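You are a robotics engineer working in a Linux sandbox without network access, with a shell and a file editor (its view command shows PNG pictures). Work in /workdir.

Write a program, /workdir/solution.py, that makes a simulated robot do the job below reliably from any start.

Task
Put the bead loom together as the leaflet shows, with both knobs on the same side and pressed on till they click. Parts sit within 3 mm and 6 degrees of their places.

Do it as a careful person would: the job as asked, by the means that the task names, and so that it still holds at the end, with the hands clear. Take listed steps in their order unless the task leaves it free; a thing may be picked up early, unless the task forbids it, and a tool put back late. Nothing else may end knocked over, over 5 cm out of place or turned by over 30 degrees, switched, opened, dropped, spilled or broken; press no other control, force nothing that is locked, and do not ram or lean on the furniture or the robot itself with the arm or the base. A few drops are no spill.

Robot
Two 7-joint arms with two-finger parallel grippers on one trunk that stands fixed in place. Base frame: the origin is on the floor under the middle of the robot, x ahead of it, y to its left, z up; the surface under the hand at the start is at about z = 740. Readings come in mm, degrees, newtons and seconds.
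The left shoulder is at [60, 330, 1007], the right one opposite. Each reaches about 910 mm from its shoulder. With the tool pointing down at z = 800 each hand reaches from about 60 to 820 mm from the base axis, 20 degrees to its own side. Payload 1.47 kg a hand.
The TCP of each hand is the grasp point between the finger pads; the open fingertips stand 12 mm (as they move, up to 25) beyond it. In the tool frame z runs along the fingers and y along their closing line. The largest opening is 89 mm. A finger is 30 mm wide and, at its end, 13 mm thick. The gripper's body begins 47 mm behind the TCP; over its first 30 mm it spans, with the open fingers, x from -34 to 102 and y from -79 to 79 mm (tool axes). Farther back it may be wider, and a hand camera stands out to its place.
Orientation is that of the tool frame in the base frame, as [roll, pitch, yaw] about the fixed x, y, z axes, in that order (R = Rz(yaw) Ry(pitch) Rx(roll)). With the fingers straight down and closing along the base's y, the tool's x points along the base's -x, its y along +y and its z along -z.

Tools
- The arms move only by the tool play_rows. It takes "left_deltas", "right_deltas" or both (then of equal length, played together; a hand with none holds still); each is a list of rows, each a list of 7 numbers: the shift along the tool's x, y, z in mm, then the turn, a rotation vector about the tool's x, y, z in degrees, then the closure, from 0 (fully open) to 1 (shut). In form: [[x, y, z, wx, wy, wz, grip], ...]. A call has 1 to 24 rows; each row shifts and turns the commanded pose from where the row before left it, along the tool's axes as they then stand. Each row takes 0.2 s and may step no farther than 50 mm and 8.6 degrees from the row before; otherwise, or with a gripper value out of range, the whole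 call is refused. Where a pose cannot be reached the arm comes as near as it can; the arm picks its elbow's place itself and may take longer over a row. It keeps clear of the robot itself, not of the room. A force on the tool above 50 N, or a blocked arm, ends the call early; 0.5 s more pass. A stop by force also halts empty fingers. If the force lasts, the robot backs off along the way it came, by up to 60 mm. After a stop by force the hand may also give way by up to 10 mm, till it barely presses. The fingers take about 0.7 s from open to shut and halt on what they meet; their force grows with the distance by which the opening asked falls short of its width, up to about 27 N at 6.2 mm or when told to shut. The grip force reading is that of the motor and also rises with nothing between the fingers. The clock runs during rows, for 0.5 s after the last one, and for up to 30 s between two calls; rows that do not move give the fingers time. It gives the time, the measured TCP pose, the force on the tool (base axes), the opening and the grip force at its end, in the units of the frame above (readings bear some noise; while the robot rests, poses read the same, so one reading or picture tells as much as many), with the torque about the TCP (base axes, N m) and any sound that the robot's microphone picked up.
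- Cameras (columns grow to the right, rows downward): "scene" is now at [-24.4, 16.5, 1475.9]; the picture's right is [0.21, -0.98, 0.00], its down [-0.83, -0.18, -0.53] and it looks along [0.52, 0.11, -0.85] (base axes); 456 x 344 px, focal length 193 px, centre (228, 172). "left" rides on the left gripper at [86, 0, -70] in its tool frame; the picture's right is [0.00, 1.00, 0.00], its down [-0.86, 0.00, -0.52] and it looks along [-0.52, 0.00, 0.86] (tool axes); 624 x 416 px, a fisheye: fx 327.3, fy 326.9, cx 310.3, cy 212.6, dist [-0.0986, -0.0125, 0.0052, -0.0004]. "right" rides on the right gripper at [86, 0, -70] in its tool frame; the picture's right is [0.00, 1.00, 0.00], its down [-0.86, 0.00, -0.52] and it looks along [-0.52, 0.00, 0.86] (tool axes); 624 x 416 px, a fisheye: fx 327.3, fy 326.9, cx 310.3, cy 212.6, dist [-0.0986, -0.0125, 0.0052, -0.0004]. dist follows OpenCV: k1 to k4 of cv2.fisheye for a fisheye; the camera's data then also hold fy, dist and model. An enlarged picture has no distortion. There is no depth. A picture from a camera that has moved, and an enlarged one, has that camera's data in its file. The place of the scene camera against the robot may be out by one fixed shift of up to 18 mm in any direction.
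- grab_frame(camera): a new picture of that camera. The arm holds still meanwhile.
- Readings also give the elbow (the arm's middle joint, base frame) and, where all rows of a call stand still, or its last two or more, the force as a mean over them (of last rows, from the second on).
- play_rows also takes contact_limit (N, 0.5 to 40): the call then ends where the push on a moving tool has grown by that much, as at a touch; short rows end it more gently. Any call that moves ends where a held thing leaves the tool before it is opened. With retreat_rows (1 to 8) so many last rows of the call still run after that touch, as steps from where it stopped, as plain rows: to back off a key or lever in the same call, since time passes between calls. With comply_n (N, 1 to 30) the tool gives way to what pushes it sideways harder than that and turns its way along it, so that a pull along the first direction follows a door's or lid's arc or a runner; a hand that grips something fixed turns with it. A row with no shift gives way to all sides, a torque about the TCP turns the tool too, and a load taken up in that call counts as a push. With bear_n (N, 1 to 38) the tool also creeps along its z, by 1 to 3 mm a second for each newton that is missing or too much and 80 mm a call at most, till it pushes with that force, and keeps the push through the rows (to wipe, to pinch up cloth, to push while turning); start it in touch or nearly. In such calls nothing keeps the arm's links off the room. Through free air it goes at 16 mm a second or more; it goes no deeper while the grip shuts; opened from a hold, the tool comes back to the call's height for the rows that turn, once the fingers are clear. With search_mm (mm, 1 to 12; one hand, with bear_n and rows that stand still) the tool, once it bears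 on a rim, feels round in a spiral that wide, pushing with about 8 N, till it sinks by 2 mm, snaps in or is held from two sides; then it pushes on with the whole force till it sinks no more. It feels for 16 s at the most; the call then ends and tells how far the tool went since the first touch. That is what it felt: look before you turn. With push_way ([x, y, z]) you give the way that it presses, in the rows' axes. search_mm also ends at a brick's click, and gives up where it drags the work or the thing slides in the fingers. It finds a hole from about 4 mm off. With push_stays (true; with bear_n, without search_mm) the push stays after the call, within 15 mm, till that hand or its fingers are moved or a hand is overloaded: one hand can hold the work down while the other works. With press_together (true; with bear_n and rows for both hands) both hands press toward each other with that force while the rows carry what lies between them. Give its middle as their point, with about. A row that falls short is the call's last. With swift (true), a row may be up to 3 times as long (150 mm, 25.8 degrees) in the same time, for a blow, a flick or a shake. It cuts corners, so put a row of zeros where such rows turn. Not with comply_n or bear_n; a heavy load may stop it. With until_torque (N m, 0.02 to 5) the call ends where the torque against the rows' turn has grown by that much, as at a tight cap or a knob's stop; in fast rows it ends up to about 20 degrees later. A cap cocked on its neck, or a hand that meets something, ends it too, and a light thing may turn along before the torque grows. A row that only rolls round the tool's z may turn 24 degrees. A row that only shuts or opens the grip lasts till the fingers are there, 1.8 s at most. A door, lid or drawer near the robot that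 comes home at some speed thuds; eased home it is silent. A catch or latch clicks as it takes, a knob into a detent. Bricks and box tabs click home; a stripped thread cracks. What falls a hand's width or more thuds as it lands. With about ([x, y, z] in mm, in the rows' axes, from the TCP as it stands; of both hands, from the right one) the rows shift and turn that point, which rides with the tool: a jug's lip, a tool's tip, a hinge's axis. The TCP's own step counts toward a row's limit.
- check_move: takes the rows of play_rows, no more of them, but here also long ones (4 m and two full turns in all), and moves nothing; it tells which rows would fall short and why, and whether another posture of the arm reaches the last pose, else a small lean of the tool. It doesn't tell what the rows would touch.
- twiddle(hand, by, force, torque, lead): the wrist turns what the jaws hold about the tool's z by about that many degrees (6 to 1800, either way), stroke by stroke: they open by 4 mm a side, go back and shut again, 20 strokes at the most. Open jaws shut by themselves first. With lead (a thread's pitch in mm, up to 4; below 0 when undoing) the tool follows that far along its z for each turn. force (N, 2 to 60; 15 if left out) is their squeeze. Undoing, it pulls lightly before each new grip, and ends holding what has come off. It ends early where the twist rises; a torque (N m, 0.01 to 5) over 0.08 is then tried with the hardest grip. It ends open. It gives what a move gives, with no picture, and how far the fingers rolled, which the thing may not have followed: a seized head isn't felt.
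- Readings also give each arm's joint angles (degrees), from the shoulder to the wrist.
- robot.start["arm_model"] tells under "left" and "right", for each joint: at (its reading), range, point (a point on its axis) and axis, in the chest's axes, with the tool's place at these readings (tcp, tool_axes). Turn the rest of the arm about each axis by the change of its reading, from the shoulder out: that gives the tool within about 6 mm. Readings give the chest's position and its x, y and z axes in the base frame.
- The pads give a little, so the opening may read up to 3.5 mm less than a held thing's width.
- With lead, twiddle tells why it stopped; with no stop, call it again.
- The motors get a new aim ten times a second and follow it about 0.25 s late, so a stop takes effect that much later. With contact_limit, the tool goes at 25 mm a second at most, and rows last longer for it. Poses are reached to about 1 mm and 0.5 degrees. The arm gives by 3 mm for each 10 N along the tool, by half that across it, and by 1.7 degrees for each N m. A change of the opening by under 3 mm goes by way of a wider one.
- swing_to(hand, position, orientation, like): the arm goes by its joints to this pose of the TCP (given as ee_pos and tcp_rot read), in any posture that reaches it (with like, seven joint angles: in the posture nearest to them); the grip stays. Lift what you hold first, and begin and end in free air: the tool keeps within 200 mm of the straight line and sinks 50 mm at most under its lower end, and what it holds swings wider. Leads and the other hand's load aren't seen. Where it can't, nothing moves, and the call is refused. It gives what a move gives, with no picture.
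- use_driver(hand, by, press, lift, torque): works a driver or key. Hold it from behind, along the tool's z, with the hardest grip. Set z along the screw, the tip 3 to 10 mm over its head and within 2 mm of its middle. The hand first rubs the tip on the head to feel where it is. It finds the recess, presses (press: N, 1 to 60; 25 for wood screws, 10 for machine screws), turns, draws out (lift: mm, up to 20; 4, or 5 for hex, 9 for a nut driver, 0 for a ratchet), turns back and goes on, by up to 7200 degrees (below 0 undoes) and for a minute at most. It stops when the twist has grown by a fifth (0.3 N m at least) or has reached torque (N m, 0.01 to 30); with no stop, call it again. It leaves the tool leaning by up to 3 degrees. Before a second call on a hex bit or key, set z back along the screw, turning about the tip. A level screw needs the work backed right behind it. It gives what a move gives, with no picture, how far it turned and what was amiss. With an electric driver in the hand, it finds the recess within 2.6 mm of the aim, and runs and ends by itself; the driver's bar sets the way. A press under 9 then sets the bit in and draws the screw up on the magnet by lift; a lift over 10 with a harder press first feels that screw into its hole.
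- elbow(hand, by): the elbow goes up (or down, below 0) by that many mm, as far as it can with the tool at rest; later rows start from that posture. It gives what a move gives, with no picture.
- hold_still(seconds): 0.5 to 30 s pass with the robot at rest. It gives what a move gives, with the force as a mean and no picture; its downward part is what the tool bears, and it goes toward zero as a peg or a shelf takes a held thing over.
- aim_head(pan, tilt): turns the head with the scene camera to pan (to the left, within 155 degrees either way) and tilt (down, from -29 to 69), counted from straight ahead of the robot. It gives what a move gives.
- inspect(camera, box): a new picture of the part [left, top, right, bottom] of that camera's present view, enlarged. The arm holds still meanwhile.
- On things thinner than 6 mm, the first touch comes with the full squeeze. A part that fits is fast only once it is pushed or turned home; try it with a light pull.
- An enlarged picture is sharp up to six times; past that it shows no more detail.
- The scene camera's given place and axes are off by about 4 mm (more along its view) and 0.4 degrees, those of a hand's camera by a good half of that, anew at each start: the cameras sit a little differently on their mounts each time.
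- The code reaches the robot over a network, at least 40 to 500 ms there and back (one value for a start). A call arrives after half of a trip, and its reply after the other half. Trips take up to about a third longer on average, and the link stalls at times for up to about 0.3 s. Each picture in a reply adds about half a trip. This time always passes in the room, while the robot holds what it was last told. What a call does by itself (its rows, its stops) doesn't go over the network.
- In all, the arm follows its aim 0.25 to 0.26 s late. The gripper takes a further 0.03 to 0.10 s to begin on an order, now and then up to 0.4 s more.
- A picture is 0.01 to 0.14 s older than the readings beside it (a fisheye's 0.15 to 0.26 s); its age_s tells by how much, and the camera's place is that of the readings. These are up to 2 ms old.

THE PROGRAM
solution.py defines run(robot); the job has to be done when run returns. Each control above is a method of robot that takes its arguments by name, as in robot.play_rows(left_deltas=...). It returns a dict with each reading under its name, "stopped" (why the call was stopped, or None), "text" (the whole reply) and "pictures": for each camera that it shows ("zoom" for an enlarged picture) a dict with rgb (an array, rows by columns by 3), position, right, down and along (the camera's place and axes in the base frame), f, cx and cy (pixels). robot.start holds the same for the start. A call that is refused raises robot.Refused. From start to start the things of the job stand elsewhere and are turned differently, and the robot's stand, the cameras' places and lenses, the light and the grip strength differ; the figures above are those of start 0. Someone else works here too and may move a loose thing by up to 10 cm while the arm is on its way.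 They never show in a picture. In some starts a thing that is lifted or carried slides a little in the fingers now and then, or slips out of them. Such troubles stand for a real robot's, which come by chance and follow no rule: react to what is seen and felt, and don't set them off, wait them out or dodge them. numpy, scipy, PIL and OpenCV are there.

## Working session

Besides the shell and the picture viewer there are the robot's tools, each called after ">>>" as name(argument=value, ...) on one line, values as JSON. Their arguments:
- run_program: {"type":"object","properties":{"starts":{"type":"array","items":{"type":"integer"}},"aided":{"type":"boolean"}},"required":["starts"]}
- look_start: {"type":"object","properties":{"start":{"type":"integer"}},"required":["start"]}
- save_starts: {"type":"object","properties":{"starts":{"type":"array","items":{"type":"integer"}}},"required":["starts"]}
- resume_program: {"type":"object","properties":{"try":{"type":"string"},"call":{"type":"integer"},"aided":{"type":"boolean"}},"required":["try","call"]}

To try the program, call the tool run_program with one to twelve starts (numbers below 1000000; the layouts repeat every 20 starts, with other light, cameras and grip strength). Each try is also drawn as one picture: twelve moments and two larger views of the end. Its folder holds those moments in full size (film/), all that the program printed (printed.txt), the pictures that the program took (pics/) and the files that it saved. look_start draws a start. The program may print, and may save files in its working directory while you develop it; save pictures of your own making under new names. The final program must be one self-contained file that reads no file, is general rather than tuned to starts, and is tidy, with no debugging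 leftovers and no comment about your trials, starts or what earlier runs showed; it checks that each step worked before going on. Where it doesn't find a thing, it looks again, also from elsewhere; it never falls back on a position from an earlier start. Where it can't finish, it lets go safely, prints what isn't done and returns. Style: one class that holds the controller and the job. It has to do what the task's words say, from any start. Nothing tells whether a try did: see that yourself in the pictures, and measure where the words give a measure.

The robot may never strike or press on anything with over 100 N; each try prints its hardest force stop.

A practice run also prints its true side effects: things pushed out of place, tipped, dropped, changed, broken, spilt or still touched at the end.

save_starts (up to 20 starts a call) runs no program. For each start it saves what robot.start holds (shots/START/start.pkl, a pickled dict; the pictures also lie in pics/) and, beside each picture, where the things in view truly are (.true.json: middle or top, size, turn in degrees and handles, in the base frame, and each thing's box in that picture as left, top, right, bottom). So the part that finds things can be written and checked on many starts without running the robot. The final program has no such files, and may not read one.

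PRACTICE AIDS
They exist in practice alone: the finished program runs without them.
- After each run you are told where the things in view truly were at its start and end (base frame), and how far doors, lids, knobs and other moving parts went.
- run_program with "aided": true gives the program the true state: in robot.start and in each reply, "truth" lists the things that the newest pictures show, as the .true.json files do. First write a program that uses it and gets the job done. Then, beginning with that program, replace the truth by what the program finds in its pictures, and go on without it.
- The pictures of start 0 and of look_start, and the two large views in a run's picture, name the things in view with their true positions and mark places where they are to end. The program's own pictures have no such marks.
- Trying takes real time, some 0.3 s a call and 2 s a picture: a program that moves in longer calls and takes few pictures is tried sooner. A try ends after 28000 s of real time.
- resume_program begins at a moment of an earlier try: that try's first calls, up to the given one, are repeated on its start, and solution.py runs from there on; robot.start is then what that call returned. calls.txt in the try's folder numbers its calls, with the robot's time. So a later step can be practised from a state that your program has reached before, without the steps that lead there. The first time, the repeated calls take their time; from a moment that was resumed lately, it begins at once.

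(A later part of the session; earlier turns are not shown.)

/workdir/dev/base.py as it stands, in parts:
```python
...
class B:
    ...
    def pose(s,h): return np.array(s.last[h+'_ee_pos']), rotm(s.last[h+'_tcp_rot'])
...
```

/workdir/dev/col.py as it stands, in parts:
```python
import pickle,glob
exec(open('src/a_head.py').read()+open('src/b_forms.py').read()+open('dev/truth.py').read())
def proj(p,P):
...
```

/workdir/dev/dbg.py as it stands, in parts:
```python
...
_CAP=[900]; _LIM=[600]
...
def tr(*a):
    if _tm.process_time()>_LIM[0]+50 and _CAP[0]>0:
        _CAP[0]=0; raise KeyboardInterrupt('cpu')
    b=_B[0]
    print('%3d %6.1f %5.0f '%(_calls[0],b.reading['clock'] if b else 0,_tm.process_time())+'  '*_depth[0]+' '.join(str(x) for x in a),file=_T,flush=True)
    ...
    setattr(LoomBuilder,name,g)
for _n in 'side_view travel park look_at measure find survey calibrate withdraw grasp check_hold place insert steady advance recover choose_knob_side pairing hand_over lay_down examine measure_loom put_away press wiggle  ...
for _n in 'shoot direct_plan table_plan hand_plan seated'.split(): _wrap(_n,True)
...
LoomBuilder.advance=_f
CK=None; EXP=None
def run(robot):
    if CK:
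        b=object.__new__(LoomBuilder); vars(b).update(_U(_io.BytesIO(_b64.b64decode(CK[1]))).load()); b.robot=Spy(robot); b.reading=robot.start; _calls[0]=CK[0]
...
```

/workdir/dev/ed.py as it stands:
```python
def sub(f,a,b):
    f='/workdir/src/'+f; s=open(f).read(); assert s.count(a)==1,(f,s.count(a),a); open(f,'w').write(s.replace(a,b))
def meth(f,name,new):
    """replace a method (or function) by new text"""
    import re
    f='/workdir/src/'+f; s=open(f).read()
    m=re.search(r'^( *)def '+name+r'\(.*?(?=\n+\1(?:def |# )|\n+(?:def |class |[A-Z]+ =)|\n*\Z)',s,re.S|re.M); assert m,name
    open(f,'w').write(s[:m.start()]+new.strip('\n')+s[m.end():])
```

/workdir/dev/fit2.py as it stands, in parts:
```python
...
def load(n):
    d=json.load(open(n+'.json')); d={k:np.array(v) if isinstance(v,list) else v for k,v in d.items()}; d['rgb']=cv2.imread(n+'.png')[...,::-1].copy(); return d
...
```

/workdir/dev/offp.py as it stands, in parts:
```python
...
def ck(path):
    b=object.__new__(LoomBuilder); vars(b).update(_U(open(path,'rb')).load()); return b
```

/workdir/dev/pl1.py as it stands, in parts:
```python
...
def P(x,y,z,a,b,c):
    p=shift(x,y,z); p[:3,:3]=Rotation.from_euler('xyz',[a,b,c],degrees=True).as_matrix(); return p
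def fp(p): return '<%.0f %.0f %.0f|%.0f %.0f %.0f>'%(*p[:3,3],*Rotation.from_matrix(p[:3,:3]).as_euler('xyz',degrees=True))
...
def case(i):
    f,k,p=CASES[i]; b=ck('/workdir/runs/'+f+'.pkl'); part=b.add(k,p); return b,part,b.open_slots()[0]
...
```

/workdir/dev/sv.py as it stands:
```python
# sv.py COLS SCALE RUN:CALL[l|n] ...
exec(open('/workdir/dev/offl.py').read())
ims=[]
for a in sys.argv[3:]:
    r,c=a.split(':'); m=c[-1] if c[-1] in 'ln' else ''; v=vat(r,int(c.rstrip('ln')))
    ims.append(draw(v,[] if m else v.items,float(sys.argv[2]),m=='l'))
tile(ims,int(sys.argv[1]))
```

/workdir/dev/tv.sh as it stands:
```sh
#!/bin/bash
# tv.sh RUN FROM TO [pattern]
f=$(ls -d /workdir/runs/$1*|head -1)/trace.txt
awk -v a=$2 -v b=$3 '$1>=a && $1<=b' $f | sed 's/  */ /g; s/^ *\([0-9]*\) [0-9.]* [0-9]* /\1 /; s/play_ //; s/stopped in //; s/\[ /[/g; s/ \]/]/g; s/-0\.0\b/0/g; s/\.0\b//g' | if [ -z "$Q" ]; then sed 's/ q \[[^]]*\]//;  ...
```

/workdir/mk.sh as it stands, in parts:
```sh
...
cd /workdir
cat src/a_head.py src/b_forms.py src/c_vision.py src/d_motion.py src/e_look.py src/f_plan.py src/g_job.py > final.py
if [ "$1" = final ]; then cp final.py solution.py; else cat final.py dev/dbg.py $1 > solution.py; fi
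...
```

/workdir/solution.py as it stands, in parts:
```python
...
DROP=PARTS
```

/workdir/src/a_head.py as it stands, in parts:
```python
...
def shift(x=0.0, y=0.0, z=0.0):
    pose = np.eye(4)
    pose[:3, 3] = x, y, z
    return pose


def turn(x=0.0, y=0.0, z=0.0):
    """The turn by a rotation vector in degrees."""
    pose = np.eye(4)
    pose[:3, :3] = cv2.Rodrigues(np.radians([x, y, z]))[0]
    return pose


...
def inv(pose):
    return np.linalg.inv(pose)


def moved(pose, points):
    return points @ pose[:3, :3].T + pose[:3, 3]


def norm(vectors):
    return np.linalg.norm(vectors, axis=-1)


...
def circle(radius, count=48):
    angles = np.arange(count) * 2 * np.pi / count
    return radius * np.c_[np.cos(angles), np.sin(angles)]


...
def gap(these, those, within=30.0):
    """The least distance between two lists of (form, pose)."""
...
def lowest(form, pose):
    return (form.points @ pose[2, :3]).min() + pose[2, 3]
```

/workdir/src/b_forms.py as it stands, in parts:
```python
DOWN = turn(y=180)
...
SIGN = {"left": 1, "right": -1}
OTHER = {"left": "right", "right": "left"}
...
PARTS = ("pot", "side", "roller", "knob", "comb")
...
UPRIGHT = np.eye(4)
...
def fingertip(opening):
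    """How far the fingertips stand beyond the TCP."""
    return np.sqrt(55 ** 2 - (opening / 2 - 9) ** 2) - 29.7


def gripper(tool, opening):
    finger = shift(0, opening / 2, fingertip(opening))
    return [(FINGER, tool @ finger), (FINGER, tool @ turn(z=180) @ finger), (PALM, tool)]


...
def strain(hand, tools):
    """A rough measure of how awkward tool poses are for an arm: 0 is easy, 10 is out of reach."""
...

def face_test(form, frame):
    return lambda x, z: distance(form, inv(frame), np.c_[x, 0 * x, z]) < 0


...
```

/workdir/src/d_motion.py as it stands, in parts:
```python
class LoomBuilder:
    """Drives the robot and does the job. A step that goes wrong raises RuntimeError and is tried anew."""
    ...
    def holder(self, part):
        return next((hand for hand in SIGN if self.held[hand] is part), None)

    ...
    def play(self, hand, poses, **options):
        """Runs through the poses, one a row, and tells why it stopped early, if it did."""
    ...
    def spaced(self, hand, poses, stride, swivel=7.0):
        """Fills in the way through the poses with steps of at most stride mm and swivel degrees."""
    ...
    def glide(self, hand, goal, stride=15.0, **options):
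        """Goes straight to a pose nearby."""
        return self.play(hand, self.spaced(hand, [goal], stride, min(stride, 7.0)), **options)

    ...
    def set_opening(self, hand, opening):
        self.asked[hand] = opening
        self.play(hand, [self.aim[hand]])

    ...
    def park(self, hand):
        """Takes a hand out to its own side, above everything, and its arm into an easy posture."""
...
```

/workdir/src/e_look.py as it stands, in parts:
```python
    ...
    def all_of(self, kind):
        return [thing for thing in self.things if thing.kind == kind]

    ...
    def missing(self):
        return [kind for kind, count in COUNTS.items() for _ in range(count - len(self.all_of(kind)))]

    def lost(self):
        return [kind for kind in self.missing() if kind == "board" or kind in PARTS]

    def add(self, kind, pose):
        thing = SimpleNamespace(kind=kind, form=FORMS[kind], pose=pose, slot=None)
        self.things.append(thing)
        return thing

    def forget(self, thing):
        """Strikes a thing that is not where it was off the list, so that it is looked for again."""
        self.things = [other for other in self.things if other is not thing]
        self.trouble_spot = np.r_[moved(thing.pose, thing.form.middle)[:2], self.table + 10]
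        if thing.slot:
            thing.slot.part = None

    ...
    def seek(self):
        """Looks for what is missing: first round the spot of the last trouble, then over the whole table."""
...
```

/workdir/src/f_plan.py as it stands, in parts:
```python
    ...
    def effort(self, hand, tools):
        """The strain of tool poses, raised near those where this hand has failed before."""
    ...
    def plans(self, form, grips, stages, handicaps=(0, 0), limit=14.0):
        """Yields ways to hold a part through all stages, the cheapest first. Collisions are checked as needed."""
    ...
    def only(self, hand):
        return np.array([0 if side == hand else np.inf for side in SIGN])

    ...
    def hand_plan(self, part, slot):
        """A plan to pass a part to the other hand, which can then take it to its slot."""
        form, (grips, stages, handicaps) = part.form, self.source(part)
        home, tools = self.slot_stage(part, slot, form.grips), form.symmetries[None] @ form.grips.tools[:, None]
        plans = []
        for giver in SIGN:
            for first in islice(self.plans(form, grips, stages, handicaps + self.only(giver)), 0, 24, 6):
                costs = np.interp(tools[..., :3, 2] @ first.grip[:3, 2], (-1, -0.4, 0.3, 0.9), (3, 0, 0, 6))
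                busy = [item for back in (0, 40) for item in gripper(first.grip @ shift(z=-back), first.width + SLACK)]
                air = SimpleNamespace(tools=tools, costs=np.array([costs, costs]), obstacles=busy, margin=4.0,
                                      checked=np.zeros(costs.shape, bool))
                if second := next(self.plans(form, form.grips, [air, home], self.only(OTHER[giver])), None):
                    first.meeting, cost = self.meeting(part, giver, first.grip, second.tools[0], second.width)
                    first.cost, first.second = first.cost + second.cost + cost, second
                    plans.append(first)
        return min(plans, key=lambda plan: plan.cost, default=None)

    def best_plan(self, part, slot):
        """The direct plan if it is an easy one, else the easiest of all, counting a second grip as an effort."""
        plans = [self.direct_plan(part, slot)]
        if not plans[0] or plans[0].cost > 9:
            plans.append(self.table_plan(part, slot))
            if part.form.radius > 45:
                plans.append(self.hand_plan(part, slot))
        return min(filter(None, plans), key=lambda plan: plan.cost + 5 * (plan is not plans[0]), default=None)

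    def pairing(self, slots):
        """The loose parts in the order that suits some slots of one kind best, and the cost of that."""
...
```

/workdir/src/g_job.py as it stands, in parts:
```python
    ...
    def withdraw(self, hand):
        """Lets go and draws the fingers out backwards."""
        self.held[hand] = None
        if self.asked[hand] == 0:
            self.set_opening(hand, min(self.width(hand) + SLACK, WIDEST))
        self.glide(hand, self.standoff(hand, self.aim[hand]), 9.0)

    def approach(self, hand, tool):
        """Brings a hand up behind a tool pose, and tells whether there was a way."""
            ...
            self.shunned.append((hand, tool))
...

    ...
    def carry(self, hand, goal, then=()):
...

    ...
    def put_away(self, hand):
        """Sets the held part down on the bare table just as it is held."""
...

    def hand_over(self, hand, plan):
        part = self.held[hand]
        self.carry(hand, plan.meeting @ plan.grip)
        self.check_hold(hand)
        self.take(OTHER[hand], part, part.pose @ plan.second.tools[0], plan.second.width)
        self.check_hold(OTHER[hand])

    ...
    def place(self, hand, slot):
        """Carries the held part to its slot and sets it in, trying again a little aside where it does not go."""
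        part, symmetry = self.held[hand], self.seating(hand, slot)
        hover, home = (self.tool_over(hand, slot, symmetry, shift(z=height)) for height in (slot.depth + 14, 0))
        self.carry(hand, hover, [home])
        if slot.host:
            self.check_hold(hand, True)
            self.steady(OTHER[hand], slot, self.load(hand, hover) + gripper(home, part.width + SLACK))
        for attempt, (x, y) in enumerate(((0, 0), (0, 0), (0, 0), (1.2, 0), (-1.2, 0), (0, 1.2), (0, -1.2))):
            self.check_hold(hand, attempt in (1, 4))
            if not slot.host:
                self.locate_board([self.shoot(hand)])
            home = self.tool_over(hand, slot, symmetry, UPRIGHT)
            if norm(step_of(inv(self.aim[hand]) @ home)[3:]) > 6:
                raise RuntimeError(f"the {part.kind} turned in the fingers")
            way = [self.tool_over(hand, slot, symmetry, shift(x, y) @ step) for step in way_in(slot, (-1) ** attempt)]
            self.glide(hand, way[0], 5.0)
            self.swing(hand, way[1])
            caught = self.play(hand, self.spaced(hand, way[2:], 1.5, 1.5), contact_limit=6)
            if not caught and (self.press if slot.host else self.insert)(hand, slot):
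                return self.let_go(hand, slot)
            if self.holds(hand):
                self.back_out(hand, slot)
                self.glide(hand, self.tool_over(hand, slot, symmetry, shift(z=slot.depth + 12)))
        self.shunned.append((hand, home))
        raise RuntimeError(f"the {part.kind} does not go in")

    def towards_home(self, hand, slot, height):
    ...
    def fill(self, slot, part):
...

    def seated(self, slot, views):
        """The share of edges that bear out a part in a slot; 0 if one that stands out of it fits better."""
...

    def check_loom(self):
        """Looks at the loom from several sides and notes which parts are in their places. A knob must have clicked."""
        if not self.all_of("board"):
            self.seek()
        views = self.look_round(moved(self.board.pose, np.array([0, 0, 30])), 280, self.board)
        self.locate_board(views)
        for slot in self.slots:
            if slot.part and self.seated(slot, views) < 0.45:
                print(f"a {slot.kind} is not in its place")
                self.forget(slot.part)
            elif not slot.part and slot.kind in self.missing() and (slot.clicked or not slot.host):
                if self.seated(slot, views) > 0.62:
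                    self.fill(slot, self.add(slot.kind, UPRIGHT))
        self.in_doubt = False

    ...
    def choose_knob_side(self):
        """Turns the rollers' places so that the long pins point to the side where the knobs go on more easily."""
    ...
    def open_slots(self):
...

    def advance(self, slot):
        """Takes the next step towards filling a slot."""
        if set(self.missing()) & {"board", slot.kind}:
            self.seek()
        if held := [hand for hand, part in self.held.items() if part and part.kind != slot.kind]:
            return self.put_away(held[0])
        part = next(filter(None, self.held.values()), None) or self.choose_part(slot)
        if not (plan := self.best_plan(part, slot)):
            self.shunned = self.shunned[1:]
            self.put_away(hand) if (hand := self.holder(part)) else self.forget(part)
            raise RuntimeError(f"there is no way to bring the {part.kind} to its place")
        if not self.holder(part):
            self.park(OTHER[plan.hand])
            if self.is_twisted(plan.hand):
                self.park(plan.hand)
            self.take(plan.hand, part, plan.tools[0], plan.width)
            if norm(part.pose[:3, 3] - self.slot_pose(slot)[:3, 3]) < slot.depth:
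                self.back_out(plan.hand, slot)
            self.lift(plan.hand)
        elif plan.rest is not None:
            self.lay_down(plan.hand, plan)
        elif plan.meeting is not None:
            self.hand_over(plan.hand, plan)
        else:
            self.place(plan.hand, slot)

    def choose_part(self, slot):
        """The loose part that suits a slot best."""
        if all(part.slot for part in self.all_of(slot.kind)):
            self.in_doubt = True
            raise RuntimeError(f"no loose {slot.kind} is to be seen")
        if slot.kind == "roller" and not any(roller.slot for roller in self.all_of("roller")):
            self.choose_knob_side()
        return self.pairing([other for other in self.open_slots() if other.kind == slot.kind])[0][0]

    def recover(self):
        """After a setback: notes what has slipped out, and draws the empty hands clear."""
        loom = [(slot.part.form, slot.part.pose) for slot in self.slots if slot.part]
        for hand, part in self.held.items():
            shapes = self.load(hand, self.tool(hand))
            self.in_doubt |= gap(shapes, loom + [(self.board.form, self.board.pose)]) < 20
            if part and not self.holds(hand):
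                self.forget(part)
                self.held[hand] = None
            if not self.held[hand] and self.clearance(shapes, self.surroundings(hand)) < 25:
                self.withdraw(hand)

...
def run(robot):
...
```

```bash
cd /workdir && cat > /tmp/e.py <<'E'
exec(open('/workdir/dev/ed.py').read())
sub('f_plan.py','''            for first in islice(self.plans(form, grips, stages, handicaps + self.only(giver)), 0, 24, 6):
''','''            for first in islice(varied(self.plans(form, grips, stages, handicaps + self.only(giver))), 6):
''')
sub('b_forms.py','''def face_test(form, frame):''','''def varied(plans):
    """Those of some plans whose grips are clearly unlike the earlier ones."""
    marks = []
    for plan in plans:
        mark = moved(plan.grip, np.array([(0, 0, 15), (0, 0, -25)]))
        if all(norm(mark - other).max() > 24 for other in marks):
            marks.append(mark)
            yield plan


def face_test(form, frame):''')
sub('g_job.py','''    def hand_over(self, hand, plan):''','''    def drag(self, part):
        """Draws a part that is too hemmed in to be gripped out into the open, with a light push of the fingertips."""
        form, obstacles = part.form, self.obstacles(part)
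        way = max(circle(40, 16), key=lambda way: -norm((part.pose[:2, 3] + way - (450, 0)) / (20, 50)) + sum(
            gap([(form, shift(*share * way) @ part.pose)], obstacles) / share for share in (0.2, 0.5, 1)))
        bulk, top = moved(part.pose, form.bulk), -lowest(form, DOWN @ part.pose)
        tools = np.array([shift(x, y, top + fingertip(0)) @ turn(z=yaw) @ DOWN for yaw in range(0, 360, 30)
                          for x, y, _ in bulk[np.argsort(norm(bulk - bulk.mean(0)))[:200:25]]])
        costs = [-min(gap(gripper(step @ tool, 0), obstacles, 6.0) for step in (UPRIGHT, shift(*way))) for tool in tools]
        costs = np.array([self.effort(hand, tools) + costs for hand in SIGN])
        arm, index = np.unravel_index(costs.argmin(), costs.shape)
        hand, tool = list(SIGN)[arm], tools[index]
        self.park(OTHER[hand])
        self.set_opening(hand, 1)
        if self.approach(hand, tool):
            self.glide(hand, tool @ shift(z=-10))
            if self.glide(hand, tool @ shift(z=6), 2.0, contact_limit=3):
                self.play(hand, self.spaced(hand, [shift(*way) @ self.aim[hand]], 3.0), bear_n=5)
            self.withdraw(hand)

    def hand_over(self, hand, plan):''')
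sub('g_job.py','''        if set(self.missing()) & {"board", slot.kind}:
            self.seek()''','''        if {"board", slot.kind} & set(self.lost()):
            self.seek()''')
sub('g_job.py','''            self.put_away(hand) if (hand := self.holder(part)) else self.forget(part)
            raise''','''            self.give_up_grip(part)
            raise''')
sub('g_job.py','''    def choose_part(self, slot):
        """The loose part that suits a slot best."""
        if all(part.slot for part in self.all_of(slot.kind)):
            self.in_doubt = True
            raise RuntimeError(f"no loose {slot.kind} is to be seen")
        if slot.kind == "roller" and not any(roller.slot for roller in self.all_of("roller")):
            self.choose_knob_side()
        return self.pairing([other for other in self.open_slots() if other.kind == slot.kind])[0][0]
''','''    def start_afresh(self, part):
        """Leaves a part that cannot be brought to its place in the open, to be looked for anew."""
        if hand := self.holder(part):
            return self.put_away(hand)
        if gap([(part.form, part.pose)], self.obstacles(part)) < 30:
            self.drag(part)
        self.forget(part)

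    def choose_part(self, slot):
        """The loose part that lies on the loom, or else the one that suits a slot best."""
        if not (loose := [part for part in self.all_of(slot.kind) if not part.slot]):
            self.in_doubt = True
            raise RuntimeError(f"no loose {slot.kind} is to be seen")
        if slot.kind == "roller" and len(loose) == 2:
            self.choose_knob_side()
        astray = [part for part in loose if gap([(part.form, part.pose)], self.loom()) < 2]
        return (astray or self.pairing([other for other in self.open_slots() if other.kind == slot.kind])[0])[0]

    def loom(self):
        return [(self.board.form, self.board.pose)] + [(part.form, part.pose) for part in self.things if part.slot]
''')
sub('g_job.py','self.give_up_grip(part)','self.start_afresh(part)')
sub('g_job.py','''        if slot.kind == "roller" and len(loose) == 2:''','''        if slot.kind == "roller" and not any(roller.slot for roller in self.all_of("roller")):''')
sub('g_job.py','''        loom = [(slot.part.form, slot.part.pose) for slot in self.slots if slot.part]
''','')
sub('g_job.py','gap(shapes, loom + [(self.board.form, self.board.pose)]) < 20','gap(shapes, self.loom()) < 20')
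sub('g_job.py','''        for slot in self.slots:
            if slot.part and self.seated(slot, views) < 0.45:
                print(f"a {slot.kind} is not in its place")
                self.forget(slot.part)
            elif not slot.part and slot.kind in self.missing() and (slot.clicked or not slot.host):
                if self.seated(slot, views) > 0.62:
                    self.fill(slot, self.add(slot.kind, UPRIGHT))
''','''        for slot in self.open_slots():
            if slot.kind in self.lost() and (slot.clicked or not slot.host) and self.seated(slot, views) > 0.62:
                self.fill(slot, self.add(slot.kind, UPRIGHT))
        if self.lost():
            self.seek()
        for slot in self.slots:
            if slot.part and self.seated(slot, views) < 0.45:
                print(f"a {slot.kind} is not in its place")
                self.forget(slot.part)
''')
sub('g_job.py','''        self.shunned.append((hand, home))
        raise RuntimeError(f"the {part.kind} does not go in")''','''        self.shunned.append((hand, home))
        part.refusals += 1
        raise RuntimeError(f"the {part.kind} does not go in")''')
sub('e_look.py','pose=pose, slot=None)','pose=pose, slot=None, refusals=0)')
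sub('g_job.py','''        if not (plan := self.best_plan(part, slot)):
''','''        if part.refusals > 1 or not (plan := self.best_plan(part, slot)):
''')
E
python /tmp/e.py; sed -i 's/^        b=object.__new__(LoomBuilder); vars(b).update(\(.*\)); b.robot=Spy(robot);/        b=object.__new__(LoomBuilder); vars(b).update(\1); [vars(t).setdefault("refusals",0) for t in b.things]; b.robot=Spy(robot);/' dev/dbg.py; sed -i "s/'side_view travel/'drag start_afresh side_view travel/" dev/dbg.py; grep -c refusals dev/dbg.py; python dev/pl1.py 1 | grep -v "^pot\|^side\|^comb\|pick"; ls runs/025_start40/ck4*
```

```text
1
  checked 5 2904
  direct_plan None 0.2s
  table_plan None 1.7s
  hand_plan None 5.2s
  checked 0 0
  direct_plan None 0.0s
  table_plan None 0.7s
  hand_plan None 0.0s
  checked 5 176
  direct_plan None 0.3s
  table_plan None 1.1s
  hand_plan 6.8 8.8s
runs/025_start40/ck407.pkl
runs/025_start40/ck419.pkl
runs/025_start40/ck425.pkl
runs/025_start40/ck465.pkl
```

```bash
cd /workdir && cat > mk.sh <<'E'
#!/bin/bash
# mk.sh final | mk.sh [extra.py] [RUN CALL]...
cd /workdir
cat src/a_head.py src/b_forms.py src/c_vision.py src/d_motion.py src/e_look.py src/f_plan.py src/g_job.py > final.py
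if [ "$1" = final ]; then cp final.py solution.py; else cat final.py dev/dbg.py $1 > solution.py; fi
shift
while [ -n "$1" ]; do d=$(ls -d runs/$1*|head -1)
echo "CKS.append(($2,$(awk -v n=$2 '$1==n{print $2;exit}' $d/trace.txt),'$(base64 -w0 $d/ck$(printf %03d $2).pkl)'))" >> solution.py; shift 2; done
python -c "import ast;ast.parse(open('/workdir/solution.py').read())"; wc -l final.py
E
python - <<'E'
s=open('/workdir/dev/dbg.py').read()
s=s.replace("CK=None; EXP=None\ndef run(robot):\n","CK=None; EXP=None; CKS=[]\ndef run(robot):\n    global CK\n    if CKS and robot.start['clock']>1: CK=min(CKS,key=lambda c:abs(c[1]-robot.start['clock']))[::2]\n")
open('/workdir/dev/dbg.py','w').write(s)
E
ls runs/025_start41/ck3* runs/025_start40/ck9*; ./mk.sh "" 025_start40 465 025_start42 236 025_start41 372 025_start40 977; tail -4 solution.py | cut -c1-40
```

```text
runs/025_start40/ck934.pkl
runs/025_start40/ck948.pkl
runs/025_start40/ck961.pkl
runs/025_start40/ck973.pkl
runs/025_start40/ck977.pkl
runs/025_start41/ck309.pkl
runs/025_start41/ck331.pkl
runs/025_start41/ck346.pkl
runs/025_start41/ck357.pkl
runs/025_start41/ck368.pkl
runs/025_start41/ck372.pkl
1746 final.py
CKS.append((465,1004.2,'gASVogkAAAAAAAB9
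CKS.append((236,530.6,'gASVSAcAAAAAAAB9l
CKS.append((372,926.1,'gASVQQcAAAAAAAB9l
CKS.append((977,1812.3,'gASVQQcAAAAAAAB9
```

```bash
cd /workdir && echo '_CAP[0]=130' > dev/x_cap.py && ./mk.sh dev/x_cap.py 025_start40 465 025_start42 236 025_start41 372 025_start40 977
```

```text
1746 final.py
```

>>> resume_program(try="025_start42", call=236, aided=true)

```text
start 42: the program ran to its end; ended at 814 s after 130 calls; force stops 0; side effects: none; picture: runs/026_start42/film.png
truly, at the start (base frame, mm): loom board middle [367.0, 3.0, 747.0], turned -100.0 degrees; loom side middle [524.0, 18.0, 778.0], turned -84.0 degrees; warp roller middle [532.0, -237.0, 761.0], turned -88.0 degrees; warp comb middle [462.0, 240.0, 755.0], turned 0.0 degrees; loom side middle [583.0, 24.0, 778.0], turned -84.0 degrees; warp roller middle [535.0, -297.0, 761.0], turned -88.0 degrees; warp comb middle [521.0, 259.0, 755.0], turned -3.0 degrees; sealed bead pot middle [502.0, 381.0, 757.0], turned 7.0 degrees; roller knob middle [427.0, -188.0, 749.0], turned 52.0 degrees; roller knob middle [319.0, -215.0, 749.0], turned 125.0 degrees; roller cradle middle [539.0, -266.0, 751.0], turned -88.0 degrees; side rest middle [553.0, 21.0, 752.0], turned -84.0 degrees; loom leaflet middle [733.0, 92.0, 873.0], turned -91.0 degrees
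truly, at the end (base frame, mm): loom board middle [366.0, 4.0, 747.0], turned -100.0 degrees; loom side middle [329.0, 10.0, 781.0], turned 80.0 degrees; warp roller middle [532.0, -237.0, 761.0], turned -88.0 degrees; warp comb middle [468.0, 241.0, 755.0], turned 7.0 degrees; loom side middle [404.0, -2.0, 781.0], turned -100.0 degrees; warp roller middle [535.0, -297.0, 761.0], turned -88.0 degrees; warp comb middle [521.0, 259.0, 755.0], turned -3.0 degrees; sealed bead pot middle [377.0, 30.0, 778.0], turned 169.0 degrees; roller knob middle [427.0, -188.0, 749.0], turned 52.0 degrees; roller knob middle [319.0, -215.0, 749.0], turned 125.0 degrees; roller cradle middle [539.0, -266.0, 751.0], turned -88.0 degrees; side rest middle [553.0, 21.0, 752.0], turned -85.0 degrees; loom leaflet middle [733.0, 92.0, 873.0], turned -91.0 degrees
iver) if side]
             ~~~~~~~~~~^^^^^^^^^^^^
  File "solution.py", line 1810, in g
    try: r=f(self,*a,**k)
           ~^^^^^^^^^^^^^
  File "solution.py", line 872, in shoot
    view = view_of(self.robot.inspect(camera=hand, box=box)["pictures"]["zoom"])
                   ~~~~~~~~~~~~~~~~~~^^^^^^^^^^^^^^^^^^^^^^
  File "solution.py", line 1784, in g
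    if _tm.process_time()>_LIM[0] or _calls[0]-(CK[0] if CK else 0)>_CAP[0]: raise KeyboardInterrupt('cap')
                                                                             ^^^^^^^^^^^^^^^^^^^^^^^^^^^^^^
KeyboardInterrupt: cap

clock 814.0 cpu 54 calls 367
```

>>> resume_program(try="025_start41", call=372, aided=true)

```text
start 41: the program ran to its end; ended at 1352 s after 130 calls; force stops 0; side effects: none; picture: runs/027_start41/film.png
truly, at the start (base frame, mm): loom board middle [467.0, -75.0, 747.0], turned -87.0 degrees; loom side middle [571.0, -59.0, 778.0], turned -90.0 degrees; warp roller middle [531.0, -284.0, 761.0], turned -95.0 degrees; warp comb middle [639.0, 215.0, 755.0], turned 121.0 degrees; loom side middle [631.0, -59.0, 778.0], turned -90.0 degrees; warp roller middle [526.0, -344.0, 761.0], turned -95.0 degrees; warp comb middle [462.0, 153.0, 755.0], turned -69.0 degrees; sealed bead pot middle [423.0, 282.0, 757.0], turned 8.0 degrees; roller knob middle [364.0, 9.0, 749.0], turned -145.0 degrees; roller knob middle [506.0, -467.0, 749.0], turned -36.0 degrees; roller cradle middle [534.0, -313.0, 751.0], turned -95.0 degrees; side rest middle [601.0, -59.0, 752.0], turned -90.0 degrees; loom leaflet middle [802.0, -110.0, 873.0], turned -101.0 degrees
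truly, at the end (base frame, mm): loom board middle [467.0, -77.0, 747.0], turned -87.0 degrees; loom side middle [413.0, -72.0, 760.0], turned -89.0 degrees; warp roller middle [495.0, -54.0, 768.0], turned -123.0 degrees; warp comb middle [639.0, 215.0, 755.0], turned 121.0 degrees; loom side middle [537.0, -58.0, 777.0], turned -89.0 degrees; warp roller middle [526.0, -345.0, 761.0], turned -95.0 degrees; warp comb middle [462.0, 153.0, 755.0], turned -69.0 degrees; sealed bead pot middle [468.0, -77.0, 761.0], turned 112.0 degrees; roller knob middle [355.0, 9.0, 749.0], turned -145.0 degrees; roller knob middle [506.0, -467.0, 749.0], turned -36.0 degrees; roller cradle middle [534.0, -315.0, 751.0], turned -95.0 degrees; side rest middle [602.0, -59.0, 752.0], turned -89.0 degrees; loom leaflet middle [802.0, -110.0, 873.0], turned -101.0 degrees
~~~~~~~^^^^^^^^^^^^^^^^^^^^^^^^^^^^^^^^^^^^^^^^^^^^^^^^^^^^^^^^^^^^^^^^^^^^^^
  File "solution.py", line 747, in play
    stopped = self.note(self.robot.play_rows(**{hand + "_deltas": self.rows(hand, batch)}, **options))
                        ~~~~~~~~~~~~~~~~~~~~^^^^^^^^^^^^^^^^^^^^^^^^^^^^^^^^^^^^^^^^^^^^^^^^^^^^^^^^^
  File "solution.py", line 1784, in g
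    if _tm.process_time()>_LIM[0] or _calls[0]-(CK[0] if CK else 0)>_CAP[0]: raise KeyboardInterrupt('cap')
                                                                             ^^^^^^^^^^^^^^^^^^^^^^^^^^^^^^
KeyboardInterrupt: cap

clock 1352.2 cpu 241 calls 503
```

>>> resume_program(try="025_start40", call=465, aided=true)

```text
start 40: the program ran to its end; ended at 1182 s after 130 calls; force stops 1, the hardest at 50 N; side effects: bl roller0 on the floor; bl side0 is still touched; bl knob1 is still touched; picture: runs/028_start40/film.png
truly, at the start (base frame, mm): loom board middle [376.0, 11.0, 747.0], turned -113.0 degrees; loom side middle [565.0, 76.0, 778.0], turned -93.0 degrees; warp roller middle [479.0, -200.0, 761.0], turned -93.0 degrees; warp comb middle [537.0, 276.0, 755.0], turned 25.0 degrees; loom side middle [625.0, 73.0, 778.0], turned -93.0 degrees; warp roller middle [476.0, -260.0, 761.0], turned -93.0 degrees; warp comb middle [552.0, 387.0, 755.0], turned -135.0 degrees; sealed bead pot middle [377.0, 364.0, 757.0], turned 39.0 degrees; roller knob middle [514.0, -44.0, 749.0], turned 174.0 degrees; roller knob middle [611.0, -210.0, 749.0], turned 148.0 degrees; roller cradle middle [483.0, -229.0, 751.0], turned -93.0 degrees; side rest middle [595.0, 74.0, 752.0], turned -93.0 degrees; loom leaflet middle [788.0, 132.0, 873.0], turned -90.0 degrees
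truly, at the end (base frame, mm): loom board middle [385.0, 10.0, 747.0], turned -115.0 degrees; loom side middle [362.0, -10.0, 791.0], turned 60.0 degrees; warp comb middle [537.0, 276.0, 755.0], turned 25.0 degrees; loom side middle [453.0, -77.0, 746.0], turned -118.0 degrees; warp roller middle [392.0, -25.0, 765.0], turned -5.0 degrees; warp comb middle [552.0, 387.0, 755.0], turned -135.0 degrees; sealed bead pot middle [339.0, 123.0, 757.0], turned 36.0 degrees; roller knob middle [514.0, -45.0, 749.0], turned 174.0 degrees; roller knob middle [386.0, -160.0, 790.0], turned -119.0 degrees; roller cradle middle [485.0, -231.0, 751.0], turned -94.0 degrees
@ self.aim[hand]])
    ~~~~~~~~~^^^^^^^^^^^^^^^^^^^^^^^^^^^^^^^^^^^^^^^^^^^^^
  File "solution.py", line 747, in play
    stopped = self.note(self.robot.play_rows(**{hand + "_deltas": self.rows(hand, batch)}, **options))
                        ~~~~~~~~~~~~~~~~~~~~^^^^^^^^^^^^^^^^^^^^^^^^^^^^^^^^^^^^^^^^^^^^^^^^^^^^^^^^^
  File "solution.py", line 1784, in g
    if _tm.process_time()>_LIM[0] or _calls[0]-(CK[0] if CK else 0)>_CAP[0]: raise KeyboardInterrupt('cap')
                                                                             ^^^^^^^^^^^^^^^^^^^^^^^^^^^^^^
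KeyboardInterrupt: cap

clock 1182.0 cpu 8 calls 596
```

>>> resume_program(try="025_start40", call=977, aided=true)

```text
start 40: the program ran to its end; ended at 2049 s after 130 calls; force stops 1, the hardest at 50 N; side effects: bl roller0 on the floor; bl comb0 is still touched; picture: runs/029_start40/film.png
truly, at the start (base frame, mm): loom board middle [376.0, 11.0, 747.0], turned -113.0 degrees; loom side middle [565.0, 76.0, 778.0], turned -93.0 degrees; warp roller middle [479.0, -200.0, 761.0], turned -93.0 degrees; warp comb middle [537.0, 276.0, 755.0], turned 25.0 degrees; loom side middle [625.0, 73.0, 778.0], turned -93.0 degrees; warp roller middle [476.0, -260.0, 761.0], turned -93.0 degrees; warp comb middle [552.0, 387.0, 755.0], turned -135.0 degrees; sealed bead pot middle [377.0, 364.0, 757.0], turned 39.0 degrees; roller knob middle [514.0, -44.0, 749.0], turned 174.0 degrees; roller knob middle [611.0, -210.0, 749.0], turned 148.0 degrees; roller cradle middle [483.0, -229.0, 751.0], turned -93.0 degrees; side rest middle [595.0, 74.0, 752.0], turned -93.0 degrees; loom leaflet middle [788.0, 132.0, 873.0], turned -90.0 degrees
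truly, at the end (base frame, mm): loom board middle [382.0, 10.0, 747.0], turned -116.0 degrees; loom side middle [326.0, 14.0, 770.0], turned 54.0 degrees; warp comb middle [399.0, 460.0, 1002.0], turned 90.0 degrees; loom side middle [437.0, -88.0, 749.0], turned -116.0 degrees; warp roller middle [389.0, -25.0, 765.0], turned -6.0 degrees; warp comb middle [298.0, -122.0, 762.0], turned 144.0 degrees; sealed bead pot middle [338.0, 123.0, 757.0], turned 36.0 degrees; roller knob middle [513.0, -50.0, 749.0], turned -178.0 degrees; roller knob middle [590.0, -402.0, 749.0], turned -47.0 degrees; roller cradle middle [473.0, -235.0, 751.0], turned -87.0 degrees
the board is not where it was
, line 822, in follow_route
    stopped = self.play(hand, steps + [goal] * 2)
  File "solution.py", line 747, in play
    stopped = self.note(self.robot.play_rows(**{hand + "_deltas": self.rows(hand, batch)}, **options))
                        ~~~~~~~~~~~~~~~~~~~~^^^^^^^^^^^^^^^^^^^^^^^^^^^^^^^^^^^^^^^^^^^^^^^^^^^^^^^^^
  File "solution.py", line 1784, in g
    if _tm.process_time()>_LIM[0] or _calls[0]-(CK[0] if CK else 0)>_CAP[0]: raise KeyboardInterrupt('cap')
                                                                             ^^^^^^^^^^^^^^^^^^^^^^^^^^^^^^
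KeyboardInterrupt: cap

clock 2049.2 cpu 31 calls 1108
```

```bash
cd /workdir && F=' fit \|travel\|park\|look_at\|shoot\|direct_plan\|pairing\|> measure\|> find\|withdraw\|> check_hold\|> examine\|> side_view\|< side_view\|> seek\|> recover\|> insert\|> advance\|measure_loom\|board'; W=170 dev/tv.sh 026 236 340 | grep -v "$F" | grep -v '\. \(left\|right\) [0-9]* \[\|swing' | cut -c1-170 | head -50
```

```text
249 < find fit(0.19,560)<402.6 24.4 737.7|90 -52.8 -105.9> sideerr[-27.6 35.9 -43.3] yaw -100/-105.9 tilt 0
253 HEARD play_rows ['heard: thud, thud']
304 < find fit(0.64,3378)<478.7 404.6 746.6|90 0 19.7> sideerr[-0.1 -0. 0.6] yaw 20/19.7 tilt 90
315 < find fit(0.98,1432)<479.1 404.4 746.8|90 0 19.7> sideerr[0.3 -0.2 0.8] yaw 20/19.7 tilt 90
315 < hand_plan plan(left,2.9,w20,grip<0 22.3 10|90 0 0>,<482.5 395 769.1|-180 0 19.7>) 
315 > grasp left side<479.1 404.4 746.8|90 0 19.7> <482.5 395 769.1|-180 0 19.7> 20
319 < measure True side<479.3 404.6 746.8|90 0 19.7>err[0.5 -0. 0.8] yaw 20/19.7 tilt 90
321 . left 13 cont5 [482.7 395.6 769.2] [180. 0.3 19.5] F [-0.5 0.3 0.7] w 32.7 
322 < measure True side<479.6 404.9 746.8|90 0 19.7>err[0.8 0.2 0.8] yaw 20/19.7 tilt 90
324 < grasp <-0.4 22.3 10|90 0 0.1> 
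326 < check_hold None <0.6 -10 22.5|-90 -0.2 0>err[0.7 0.5 0.7] yaw 20/19.5 tilt 90
326 < hand_plan plan(left,2.6,w20,grip<-0.6 22.6 10|90 0 0.2>,) 
326 > hand_over left plan(left,2.6,w20,grip<-0.6 22.6 10|90 0 0.2>,)
329 < check_hold None <0.4 -9.5 22.4|-90 -0.2 0>err[0.3 0.4 1.] yaw -15/-15.2 tilt 45
329 > grasp right side<357.9 187.8 859.8|42.9 16.1 -15.2> <428.9 145 862.1|-137.1 16.1 -15.2> 12
335 < measure True side<357 187.1 859.6|43.4 16.3 -15>err[-0.5 -0.4 0.6] yaw -15/-15 tilt 45
337 . right 13 cont5 [429.1 145.1 864.6] [-136.3 16.5 -15.1] F [-0.4 0. 0.2] w 25 
339 < measure True side<357.1 187.5 859.8|43.4 16.4 -15.4>err[-0.5 -0.1 0.8] yaw -15/-15.4 tilt 45
```

```bash
cd /workdir && cat > dev/x_tip.py <<'E'
_CAP[0]=520
_place=LoomBuilder.place; _tipped=[]
def _pl2(self,hand,slot):
    part=self.held[hand]
    if part.kind in('side','comb') and part.kind not in _tipped:
        _tipped.append(part.kind); best=None
        for sy,x,flip in product((1,-1),(0,-30,30),(0,180)):
            pose=self.board.pose@shift(x,sy*(64 if part.kind=='side' else 60),0)@turn(x=-sy*35)@turn(z=flip); pose=shift(z=self.table+2-lowest(part.form,pose))@pose
            tool=pose@inv(part.in_tool); c=strain(hand,tool)-min(gap(self.load(hand,tool)+[(part.form,pose@turn(z=flip)@turn(x=-sy*55))],self.obstacles(self.board)),10)
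            if best is None or c<best[0]: best=(c,tool)
        tool=best[1]; self.carry(hand,shift(z=40)@tool); self.glide(hand,tool,4.0,contact_limit=4); self.set_opening(hand,50)
        self.glide(hand,tool@shift(z=-60),6.0); self.forget(part); self.held[hand]=None
        tr('DROPPED',part.kind); print('tipped',part.kind,_calls[0]); raise RuntimeError('staged')
    return _place(self,hand,slot)
LoomBuilder.place=_pl2
E
cat > dev/x_drop.py <<'E'
_pl=LoomBuilder.play; _dropped=[]; _rg=[None]; DROP=[]
def _play(self,hand,poses,**o):
    import inspect as _i
    part=self.held[hand]
    if _rg[0] is None and self.board:
        _rg[0]=np.random.default_rng(int(abs(self.board.pose[:2,3].sum())*1000)); DROP.extend(_rg[0].choice(PARTS,2,replace=False,p=(.1,.25,.25,.15,.25)))
    fs=[f.function for f in _i.stack(0)[:14]] if part else []
    if part and len(poses)>6 and 'follow_route' in fs and 'carry' in fs and 'park' not in fs and 'place' in fs and part.kind not in _dropped and part.kind in DROP and (part.kind in('pot',) or _rg[0].random()<0.5 or sum(bool(t.slot) for t in self.all_of(part.kind))):
        _dropped.append(part.kind); k=max(3,int(len(poses)*_rg[0].uniform(0.3,1)))
        _pl(self,hand,poses[:k-2]); self.asked[hand]=min(part.width+22,89)
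        _pl(self,hand,poses[k-2:k+2]+[poses[:k+2][-1]]*3); self.asked[hand]=0; _pl(self,hand,[self.aim[hand]])
        tr('DROPPED',part.kind); print('dropped',part.kind,_calls[0]); raise RuntimeError('staged drop')
    return _pl(self,hand,poses,**o)
LoomBuilder.play=_play
E
sed -i 's/^_CAP\[0\]=520/_CAP[0]=700/' dev/x_tip.py; ./mk.sh dev/x_tip.py
```

```text
1746 final.py
```

>>> run_program(starts=[46,48], aided=true)

```text
start 46: the program ran to its end; ended at 1132 s after 593 calls; force stops 0; side effects: none; picture: runs/030_start46/film.png
truly, at the start (base frame, mm): loom board middle [495.0, 3.0, 747.0], turned -77.0 degrees; loom side middle [621.0, -48.0, 778.0], turned -88.0 degrees; warp roller middle [522.0, -306.0, 761.0], turned -104.0 degrees; warp comb middle [483.0, 371.0, 755.0], turned -38.0 degrees; loom side middle [681.0, -46.0, 778.0], turned -88.0 degrees; warp roller middle [507.0, -364.0, 761.0], turned -104.0 degrees; warp comb middle [546.0, 269.0, 755.0], turned -123.0 degrees; sealed bead pot middle [410.0, 238.0, 757.0], turned -100.0 degrees; roller knob middle [474.0, -231.0, 749.0], turned -133.0 degrees; roller knob middle [626.0, -287.0, 749.0], turned 53.0 degrees; roller cradle middle [520.0, -335.0, 751.0], turned -104.0 degrees; side rest middle [651.0, -47.0, 752.0], turned -88.0 degrees
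truly, at the end (base frame, mm): loom board middle [496.0, 5.0, 747.0], turned -76.0 degrees; loom side middle [533.0, 14.0, 781.0], turned -76.0 degrees; warp roller middle [463.0, 119.0, 791.0], turned -76.0 degrees; warp comb middle [475.0, 92.0, 813.0], turned -76.0 degrees; loom side middle [459.0, -5.0, 781.0], turned 104.0 degrees; warp roller middle [520.0, -112.0, 791.0], turned -76.0 degrees; warp comb middle [518.0, -83.0, 813.0], turned 104.0 degrees; sealed bead pot middle [496.0, 4.0, 761.0], turned 131.0 degrees; roller knob middle [472.0, -124.0, 791.0], turned 104.0 degrees; roller knob middle [415.0, 107.0, 791.0], turned 104.0 degrees; roller cradle middle [521.0, -335.0, 751.0], turned -104.0 degrees
tipped side 131
staged
there is no way to bring the side to its place
tipped comb 457
staged
there is no way to bring the comb to its place
All parts are in
clock 1132.2 cpu 127 calls 593

start 48: the program ran to its end; ended at 1855 s after 700 calls; force stops 0; side effects: none; picture: runs/030_start48/film.png
truly, at the start (base frame, mm): loom board middle [460.0, 14.0, 747.0], turned -97.0 degrees; loom side middle [600.0, 77.0, 778.0], turned -94.0 degrees; warp roller middle [600.0, -267.0, 761.0], turned -129.0 degrees; warp comb middle [367.0, 161.0, 755.0], turned 179.0 degrees; loom side middle [660.0, 73.0, 778.0], turned -94.0 degrees; warp roller middle [562.0, -314.0, 761.0], turned -129.0 degrees; warp comb middle [460.0, 269.0, 755.0], turned -110.0 degrees; sealed bead pot middle [594.0, 283.0, 757.0], turned -134.0 degrees; roller knob middle [332.0, -218.0, 749.0], turned -142.0 degrees; roller knob middle [346.0, 8.0, 749.0], turned 14.0 degrees; roller cradle middle [586.0, -294.0, 751.0], turned -129.0 degrees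; side rest middle [630.0, 75.0, 752.0], turned -94.0 degrees; loom leaflet middle [805.0, 39.0, 873.0], turned -88.0 degrees
truly, at the end (base frame, mm): loom board middle [461.0, 13.0, 747.0], turned -96.0 degrees; loom side middle [367.0, -5.0, 762.0], turned 82.0 degrees; warp roller middle [600.0, -267.0, 761.0], turned -129.0 degrees; warp comb middle [366.0, 161.0, 755.0], turned 179.0 degrees; loom side middle [660.0, 73.0, 778.0], turned -94.0 degrees; warp roller middle [562.0, -314.0, 761.0], turned -129.0 degrees; warp comb middle [460.0, 269.0, 755.0], turned -110.0 degrees; sealed bead pot middle [461.0, 13.0, 761.0], turned 164.0 degrees; roller knob middle [332.0, -218.0, 749.0], turned -142.0 degrees; roller knob middle [346.0, 8.0, 749.0], turned 14.0 degrees; roller cradle middle [586.0, -294.0, 751.0], turned -129.0 degrees
tipped side 105
staged
there is no way to bring the side to its place
there is no way to bring the side to its place
there is no way to bring the side to its place
there is no way to bring the side to its place
there is no way to bring the side to its place
there is no way to bring the side to its place
there is no way to bring the side to its place
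there is no way to bring the side to its place
there is no way to bring the side to its place
there is no way to bring the side to its place
there is no way to bring the side to its place
there is no way to bring the side to its place
there is no way to bring the side to its place
there is no way to bring the side to its place
there is no way to bring the side to its place
, line 822, in follow_route
    stopped = self.play(hand, steps + [goal] * 2)
  File "solution.py", line 747, in play
    stopped = self.note(self.robot.play_rows(**{hand + "_deltas": self.rows(hand, batch)}, **options))
                        ~~~~~~~~~~~~~~~~~~~~^^^^^^^^^^^^^^^^^^^^^^^^^^^^^^^^^^^^^^^^^^^^^^^^^^^^^^^^^
  File "solution.py", line 1784, in g
    if _tm.process_time()>_LIM[0] or _calls[0]-(CK[0] if CK else 0)>_CAP[0]: raise KeyboardInterrupt('cap')
                                                                             ^^^^^^^^^^^^^^^^^^^^^^^^^^^^^^
KeyboardInterrupt: cap

clock 1854.9 cpu 496 calls 701
```

```bash
cd /workdir; F=' fit \|travel\|park\|look_at\|shoot\|direct_plan\|pairing\|> measure\|> find\|withdraw\|> check_hold\|> examine\|> side_view\|< side_view\|> seek\|> recover\|> insert\|> advance\|measure_loom\|board'; W=170 dev/tv.sh 030_start48 105 215 | grep -v "$F" | grep -v '\. \(left\|right\) [0-9]* \[\|swing' | cut -c1-170 | head -30; python dev/sv.py 3 0.9 030_start48:110n 030_start48:113n 030_start48:116n
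```

```text
105 > forget side<358.1 -4.6 804.3|34.8 0.1 -96.5>
105 DROPPED side
105 ! advance staged
122 < find fit(0.98,1554)<392.7 -8.1 752.8|71.9 3.1 -98.1> sideerr[0. 0.1 -0.7] yaw 82/-98.1 tilt 72
135 < find fit(0.92,1461)<392.7 -8.4 753.8|72.2 3 -98.1> sideerr[-0. -0.2 0.1] yaw 82/-98.1 tilt 72
135 > start_afresh side<392.7 -8.4 753.8|72.2 3 -98.1>
135 > drag side<392.7 -8.4 753.8|72.2 3 -98.1>
144 . left 8 cont3 [377.5 -10.1 801.8] [-180. 0. -90.1] F [0.1 -0.1 -0.2] w 0 
145 > forget side<392.7 -8.4 753.8|72.2 3 -98.1>
145 ! advance there is no way to bring the side to its place
161 < find fit(0.98,1526)<392.7 -8.3 753.2|71.9 3.2 -98.1> sideerr[-0. -0.1 -0.4] yaw 82/-98.1 tilt 72
174 < find fit(0.93,1464)<392.5 -8.4 753.6|72 3.1 -98.1> sideerr[-0.2 -0.2 0.] yaw 82/-98.1 tilt 72
174 > start_afresh side<392.5 -8.4 753.6|72 3.1 -98.1>
174 > drag side<392.5 -8.4 753.6|72 3.1 -98.1>
184 . left 8 cont3 [377.4 -10.6 802.3] [179.6 -0.1 -89.9] F [0.2 0.7 1.1] w 0 
185 > forget side<392.5 -8.4 753.6|72 3.1 -98.1>
185 ! advance there is no way to bring the side to its place
201 < find fit(0.98,1525)<392.6 -8.2 752.8|71.9 3.3 -98> sideerr[-0.1 -0.1 -0.7] yaw 82/-98 tilt 72
214 < find fit(0.94,1464)<392.6 -8.4 754|72.1 3 -98.1> sideerr[-0.1 -0.1 0.4] yaw 82/-98.1 tilt 72
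214 > start_afresh side<392.6 -8.4 754|72.1 3 -98.1>
214 > drag side<392.6 -8.4 754|72.1 3 -98.1>
```

```bash
cd /workdir && cat > /tmp/e.py <<'E'
exec(open('/workdir/dev/ed.py').read())
meth('g_job.py','drag','''
    def drag(self, part):
        """Draws a part that is too hemmed in to be gripped out into the open, with a light push of the fingertips."""
        hand, tool, way = self.drag_plan(part)
        self.park(OTHER[hand])
        self.set_opening(hand, 1)
        if self.approach(hand, tool):
            self.glide(hand, tool @ shift(z=-10))
            if self.glide(hand, tool @ shift(z=10), 2.0, contact_limit=3):
                self.play(hand, self.spaced(hand, [way @ self.aim[hand]], 3.0), bear_n=5)
            self.withdraw(hand)
''')
sub('f_plan.py','''    def best_plan(self, part, slot):''','''    def drag_plan(self, part):
        """The hand, the pose at which its shut fingers touch a part's top, and the shift that frees the part best."""
        obstacles, bulk = self.obstacles(part), moved(part.pose, part.form.bulk)

        def room(way):
            gaps = [gap([(part.form, shift(*share * way) @ part.pose)], obstacles) / share for share in (0.2, 0.5, 1)]
            return sum(gaps) - norm((part.pose[:2, 3] + way - (450, 0)) / (20, 50))

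        way, options = shift(*max(circle(40, 16), key=room)), []
        for spot, yaw in product(bulk[np.argsort(norm(bulk - bulk.mean(0)))[:200:25], :2], range(0, 360, 30)):
            top = bulk[norm(bulk[:, :2] - spot) < 16, 2].max() + 2.5
            tool = shift(*spot, top + fingertip(0)) @ turn(z=yaw) @ DOWN
            space = gap(gripper(tool, 0) + gripper(way @ tool, 0), obstacles, 6.0)
            options += [(self.effort(hand, tool) - space, hand, tool, way) for hand in SIGN]
        return min(options, key=lambda option: option[0])[1:]

    def best_plan(self, part, slot):''')
E
python /tmp/e.py; cat > /tmp/a.py <<'E'
import sys; sys.argv=sys.argv[:1]
exec(open('/workdir/dev/pl1.py').read())
import glob
b=ck(sorted(glob.glob('/workdir/runs/030_start48/ck14*'))[0]); part=b.add('side',P(392.7,-8.4,753.8,72.2,3,-98.1))
t=time.time(); h,tool,way=b.drag_plan(part); print(h,fp(tool),way[:2,3],time.time()-t, gap(gripper(tool,0),[(part.form,part.pose)]))
for i in range(3):
    b,part,slot=case(i); h,tool,way=b.drag_plan(part); print(h,fp(tool),way[:2,3],gap(gripper(tool,0),[(part.form,part.pose)]))
E
python /tmp/a.py; for r in runs/030_start4* runs/025_start4* ; do stat -c '%y %n' $r/trace.txt $r/solution.py | cut -c12-19,36-; done; uptime
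```

```text
right <385 20 790|180 0 -0> [-15.3 -37. ] 0.23093628883361816 -2.0
left <504 333 813|180 0 -30> [-37.   15.3] -0.5
right <293 56 777|180 0 60> [-40.   0.] -1.0
left <532 224 777|180 0 -60> [-28.3 -28.3] -0.25
18:42:09 runs/030_start46/trace.txt
18:16:15 runs/030_start46/solution.py
18:55:12 runs/030_start48/trace.txt
18:16:14 runs/030_start48/solution.py
16:18:28 runs/025_start40/trace.txt
14:56:06 runs/025_start40/solution.py
16:19:33 runs/025_start41/trace.txt
14:56:43 runs/025_start41/solution.py
15:52:55 runs/025_start42/trace.txt
14:56:05 runs/025_start42/solution.py
15:34:25 runs/025_start43/trace.txt
14:56:06 runs/025_start43/solution.py
15:59:15 runs/025_start44/trace.txt
14:56:47 runs/025_start44/solution.py
15:36:39 runs/025_start45/trace.txt
14:56:06 runs/025_start45/solution.py
 18:57:38 up  2:25,  0 users,  load average: 0.09, 0.15, 0.17
```

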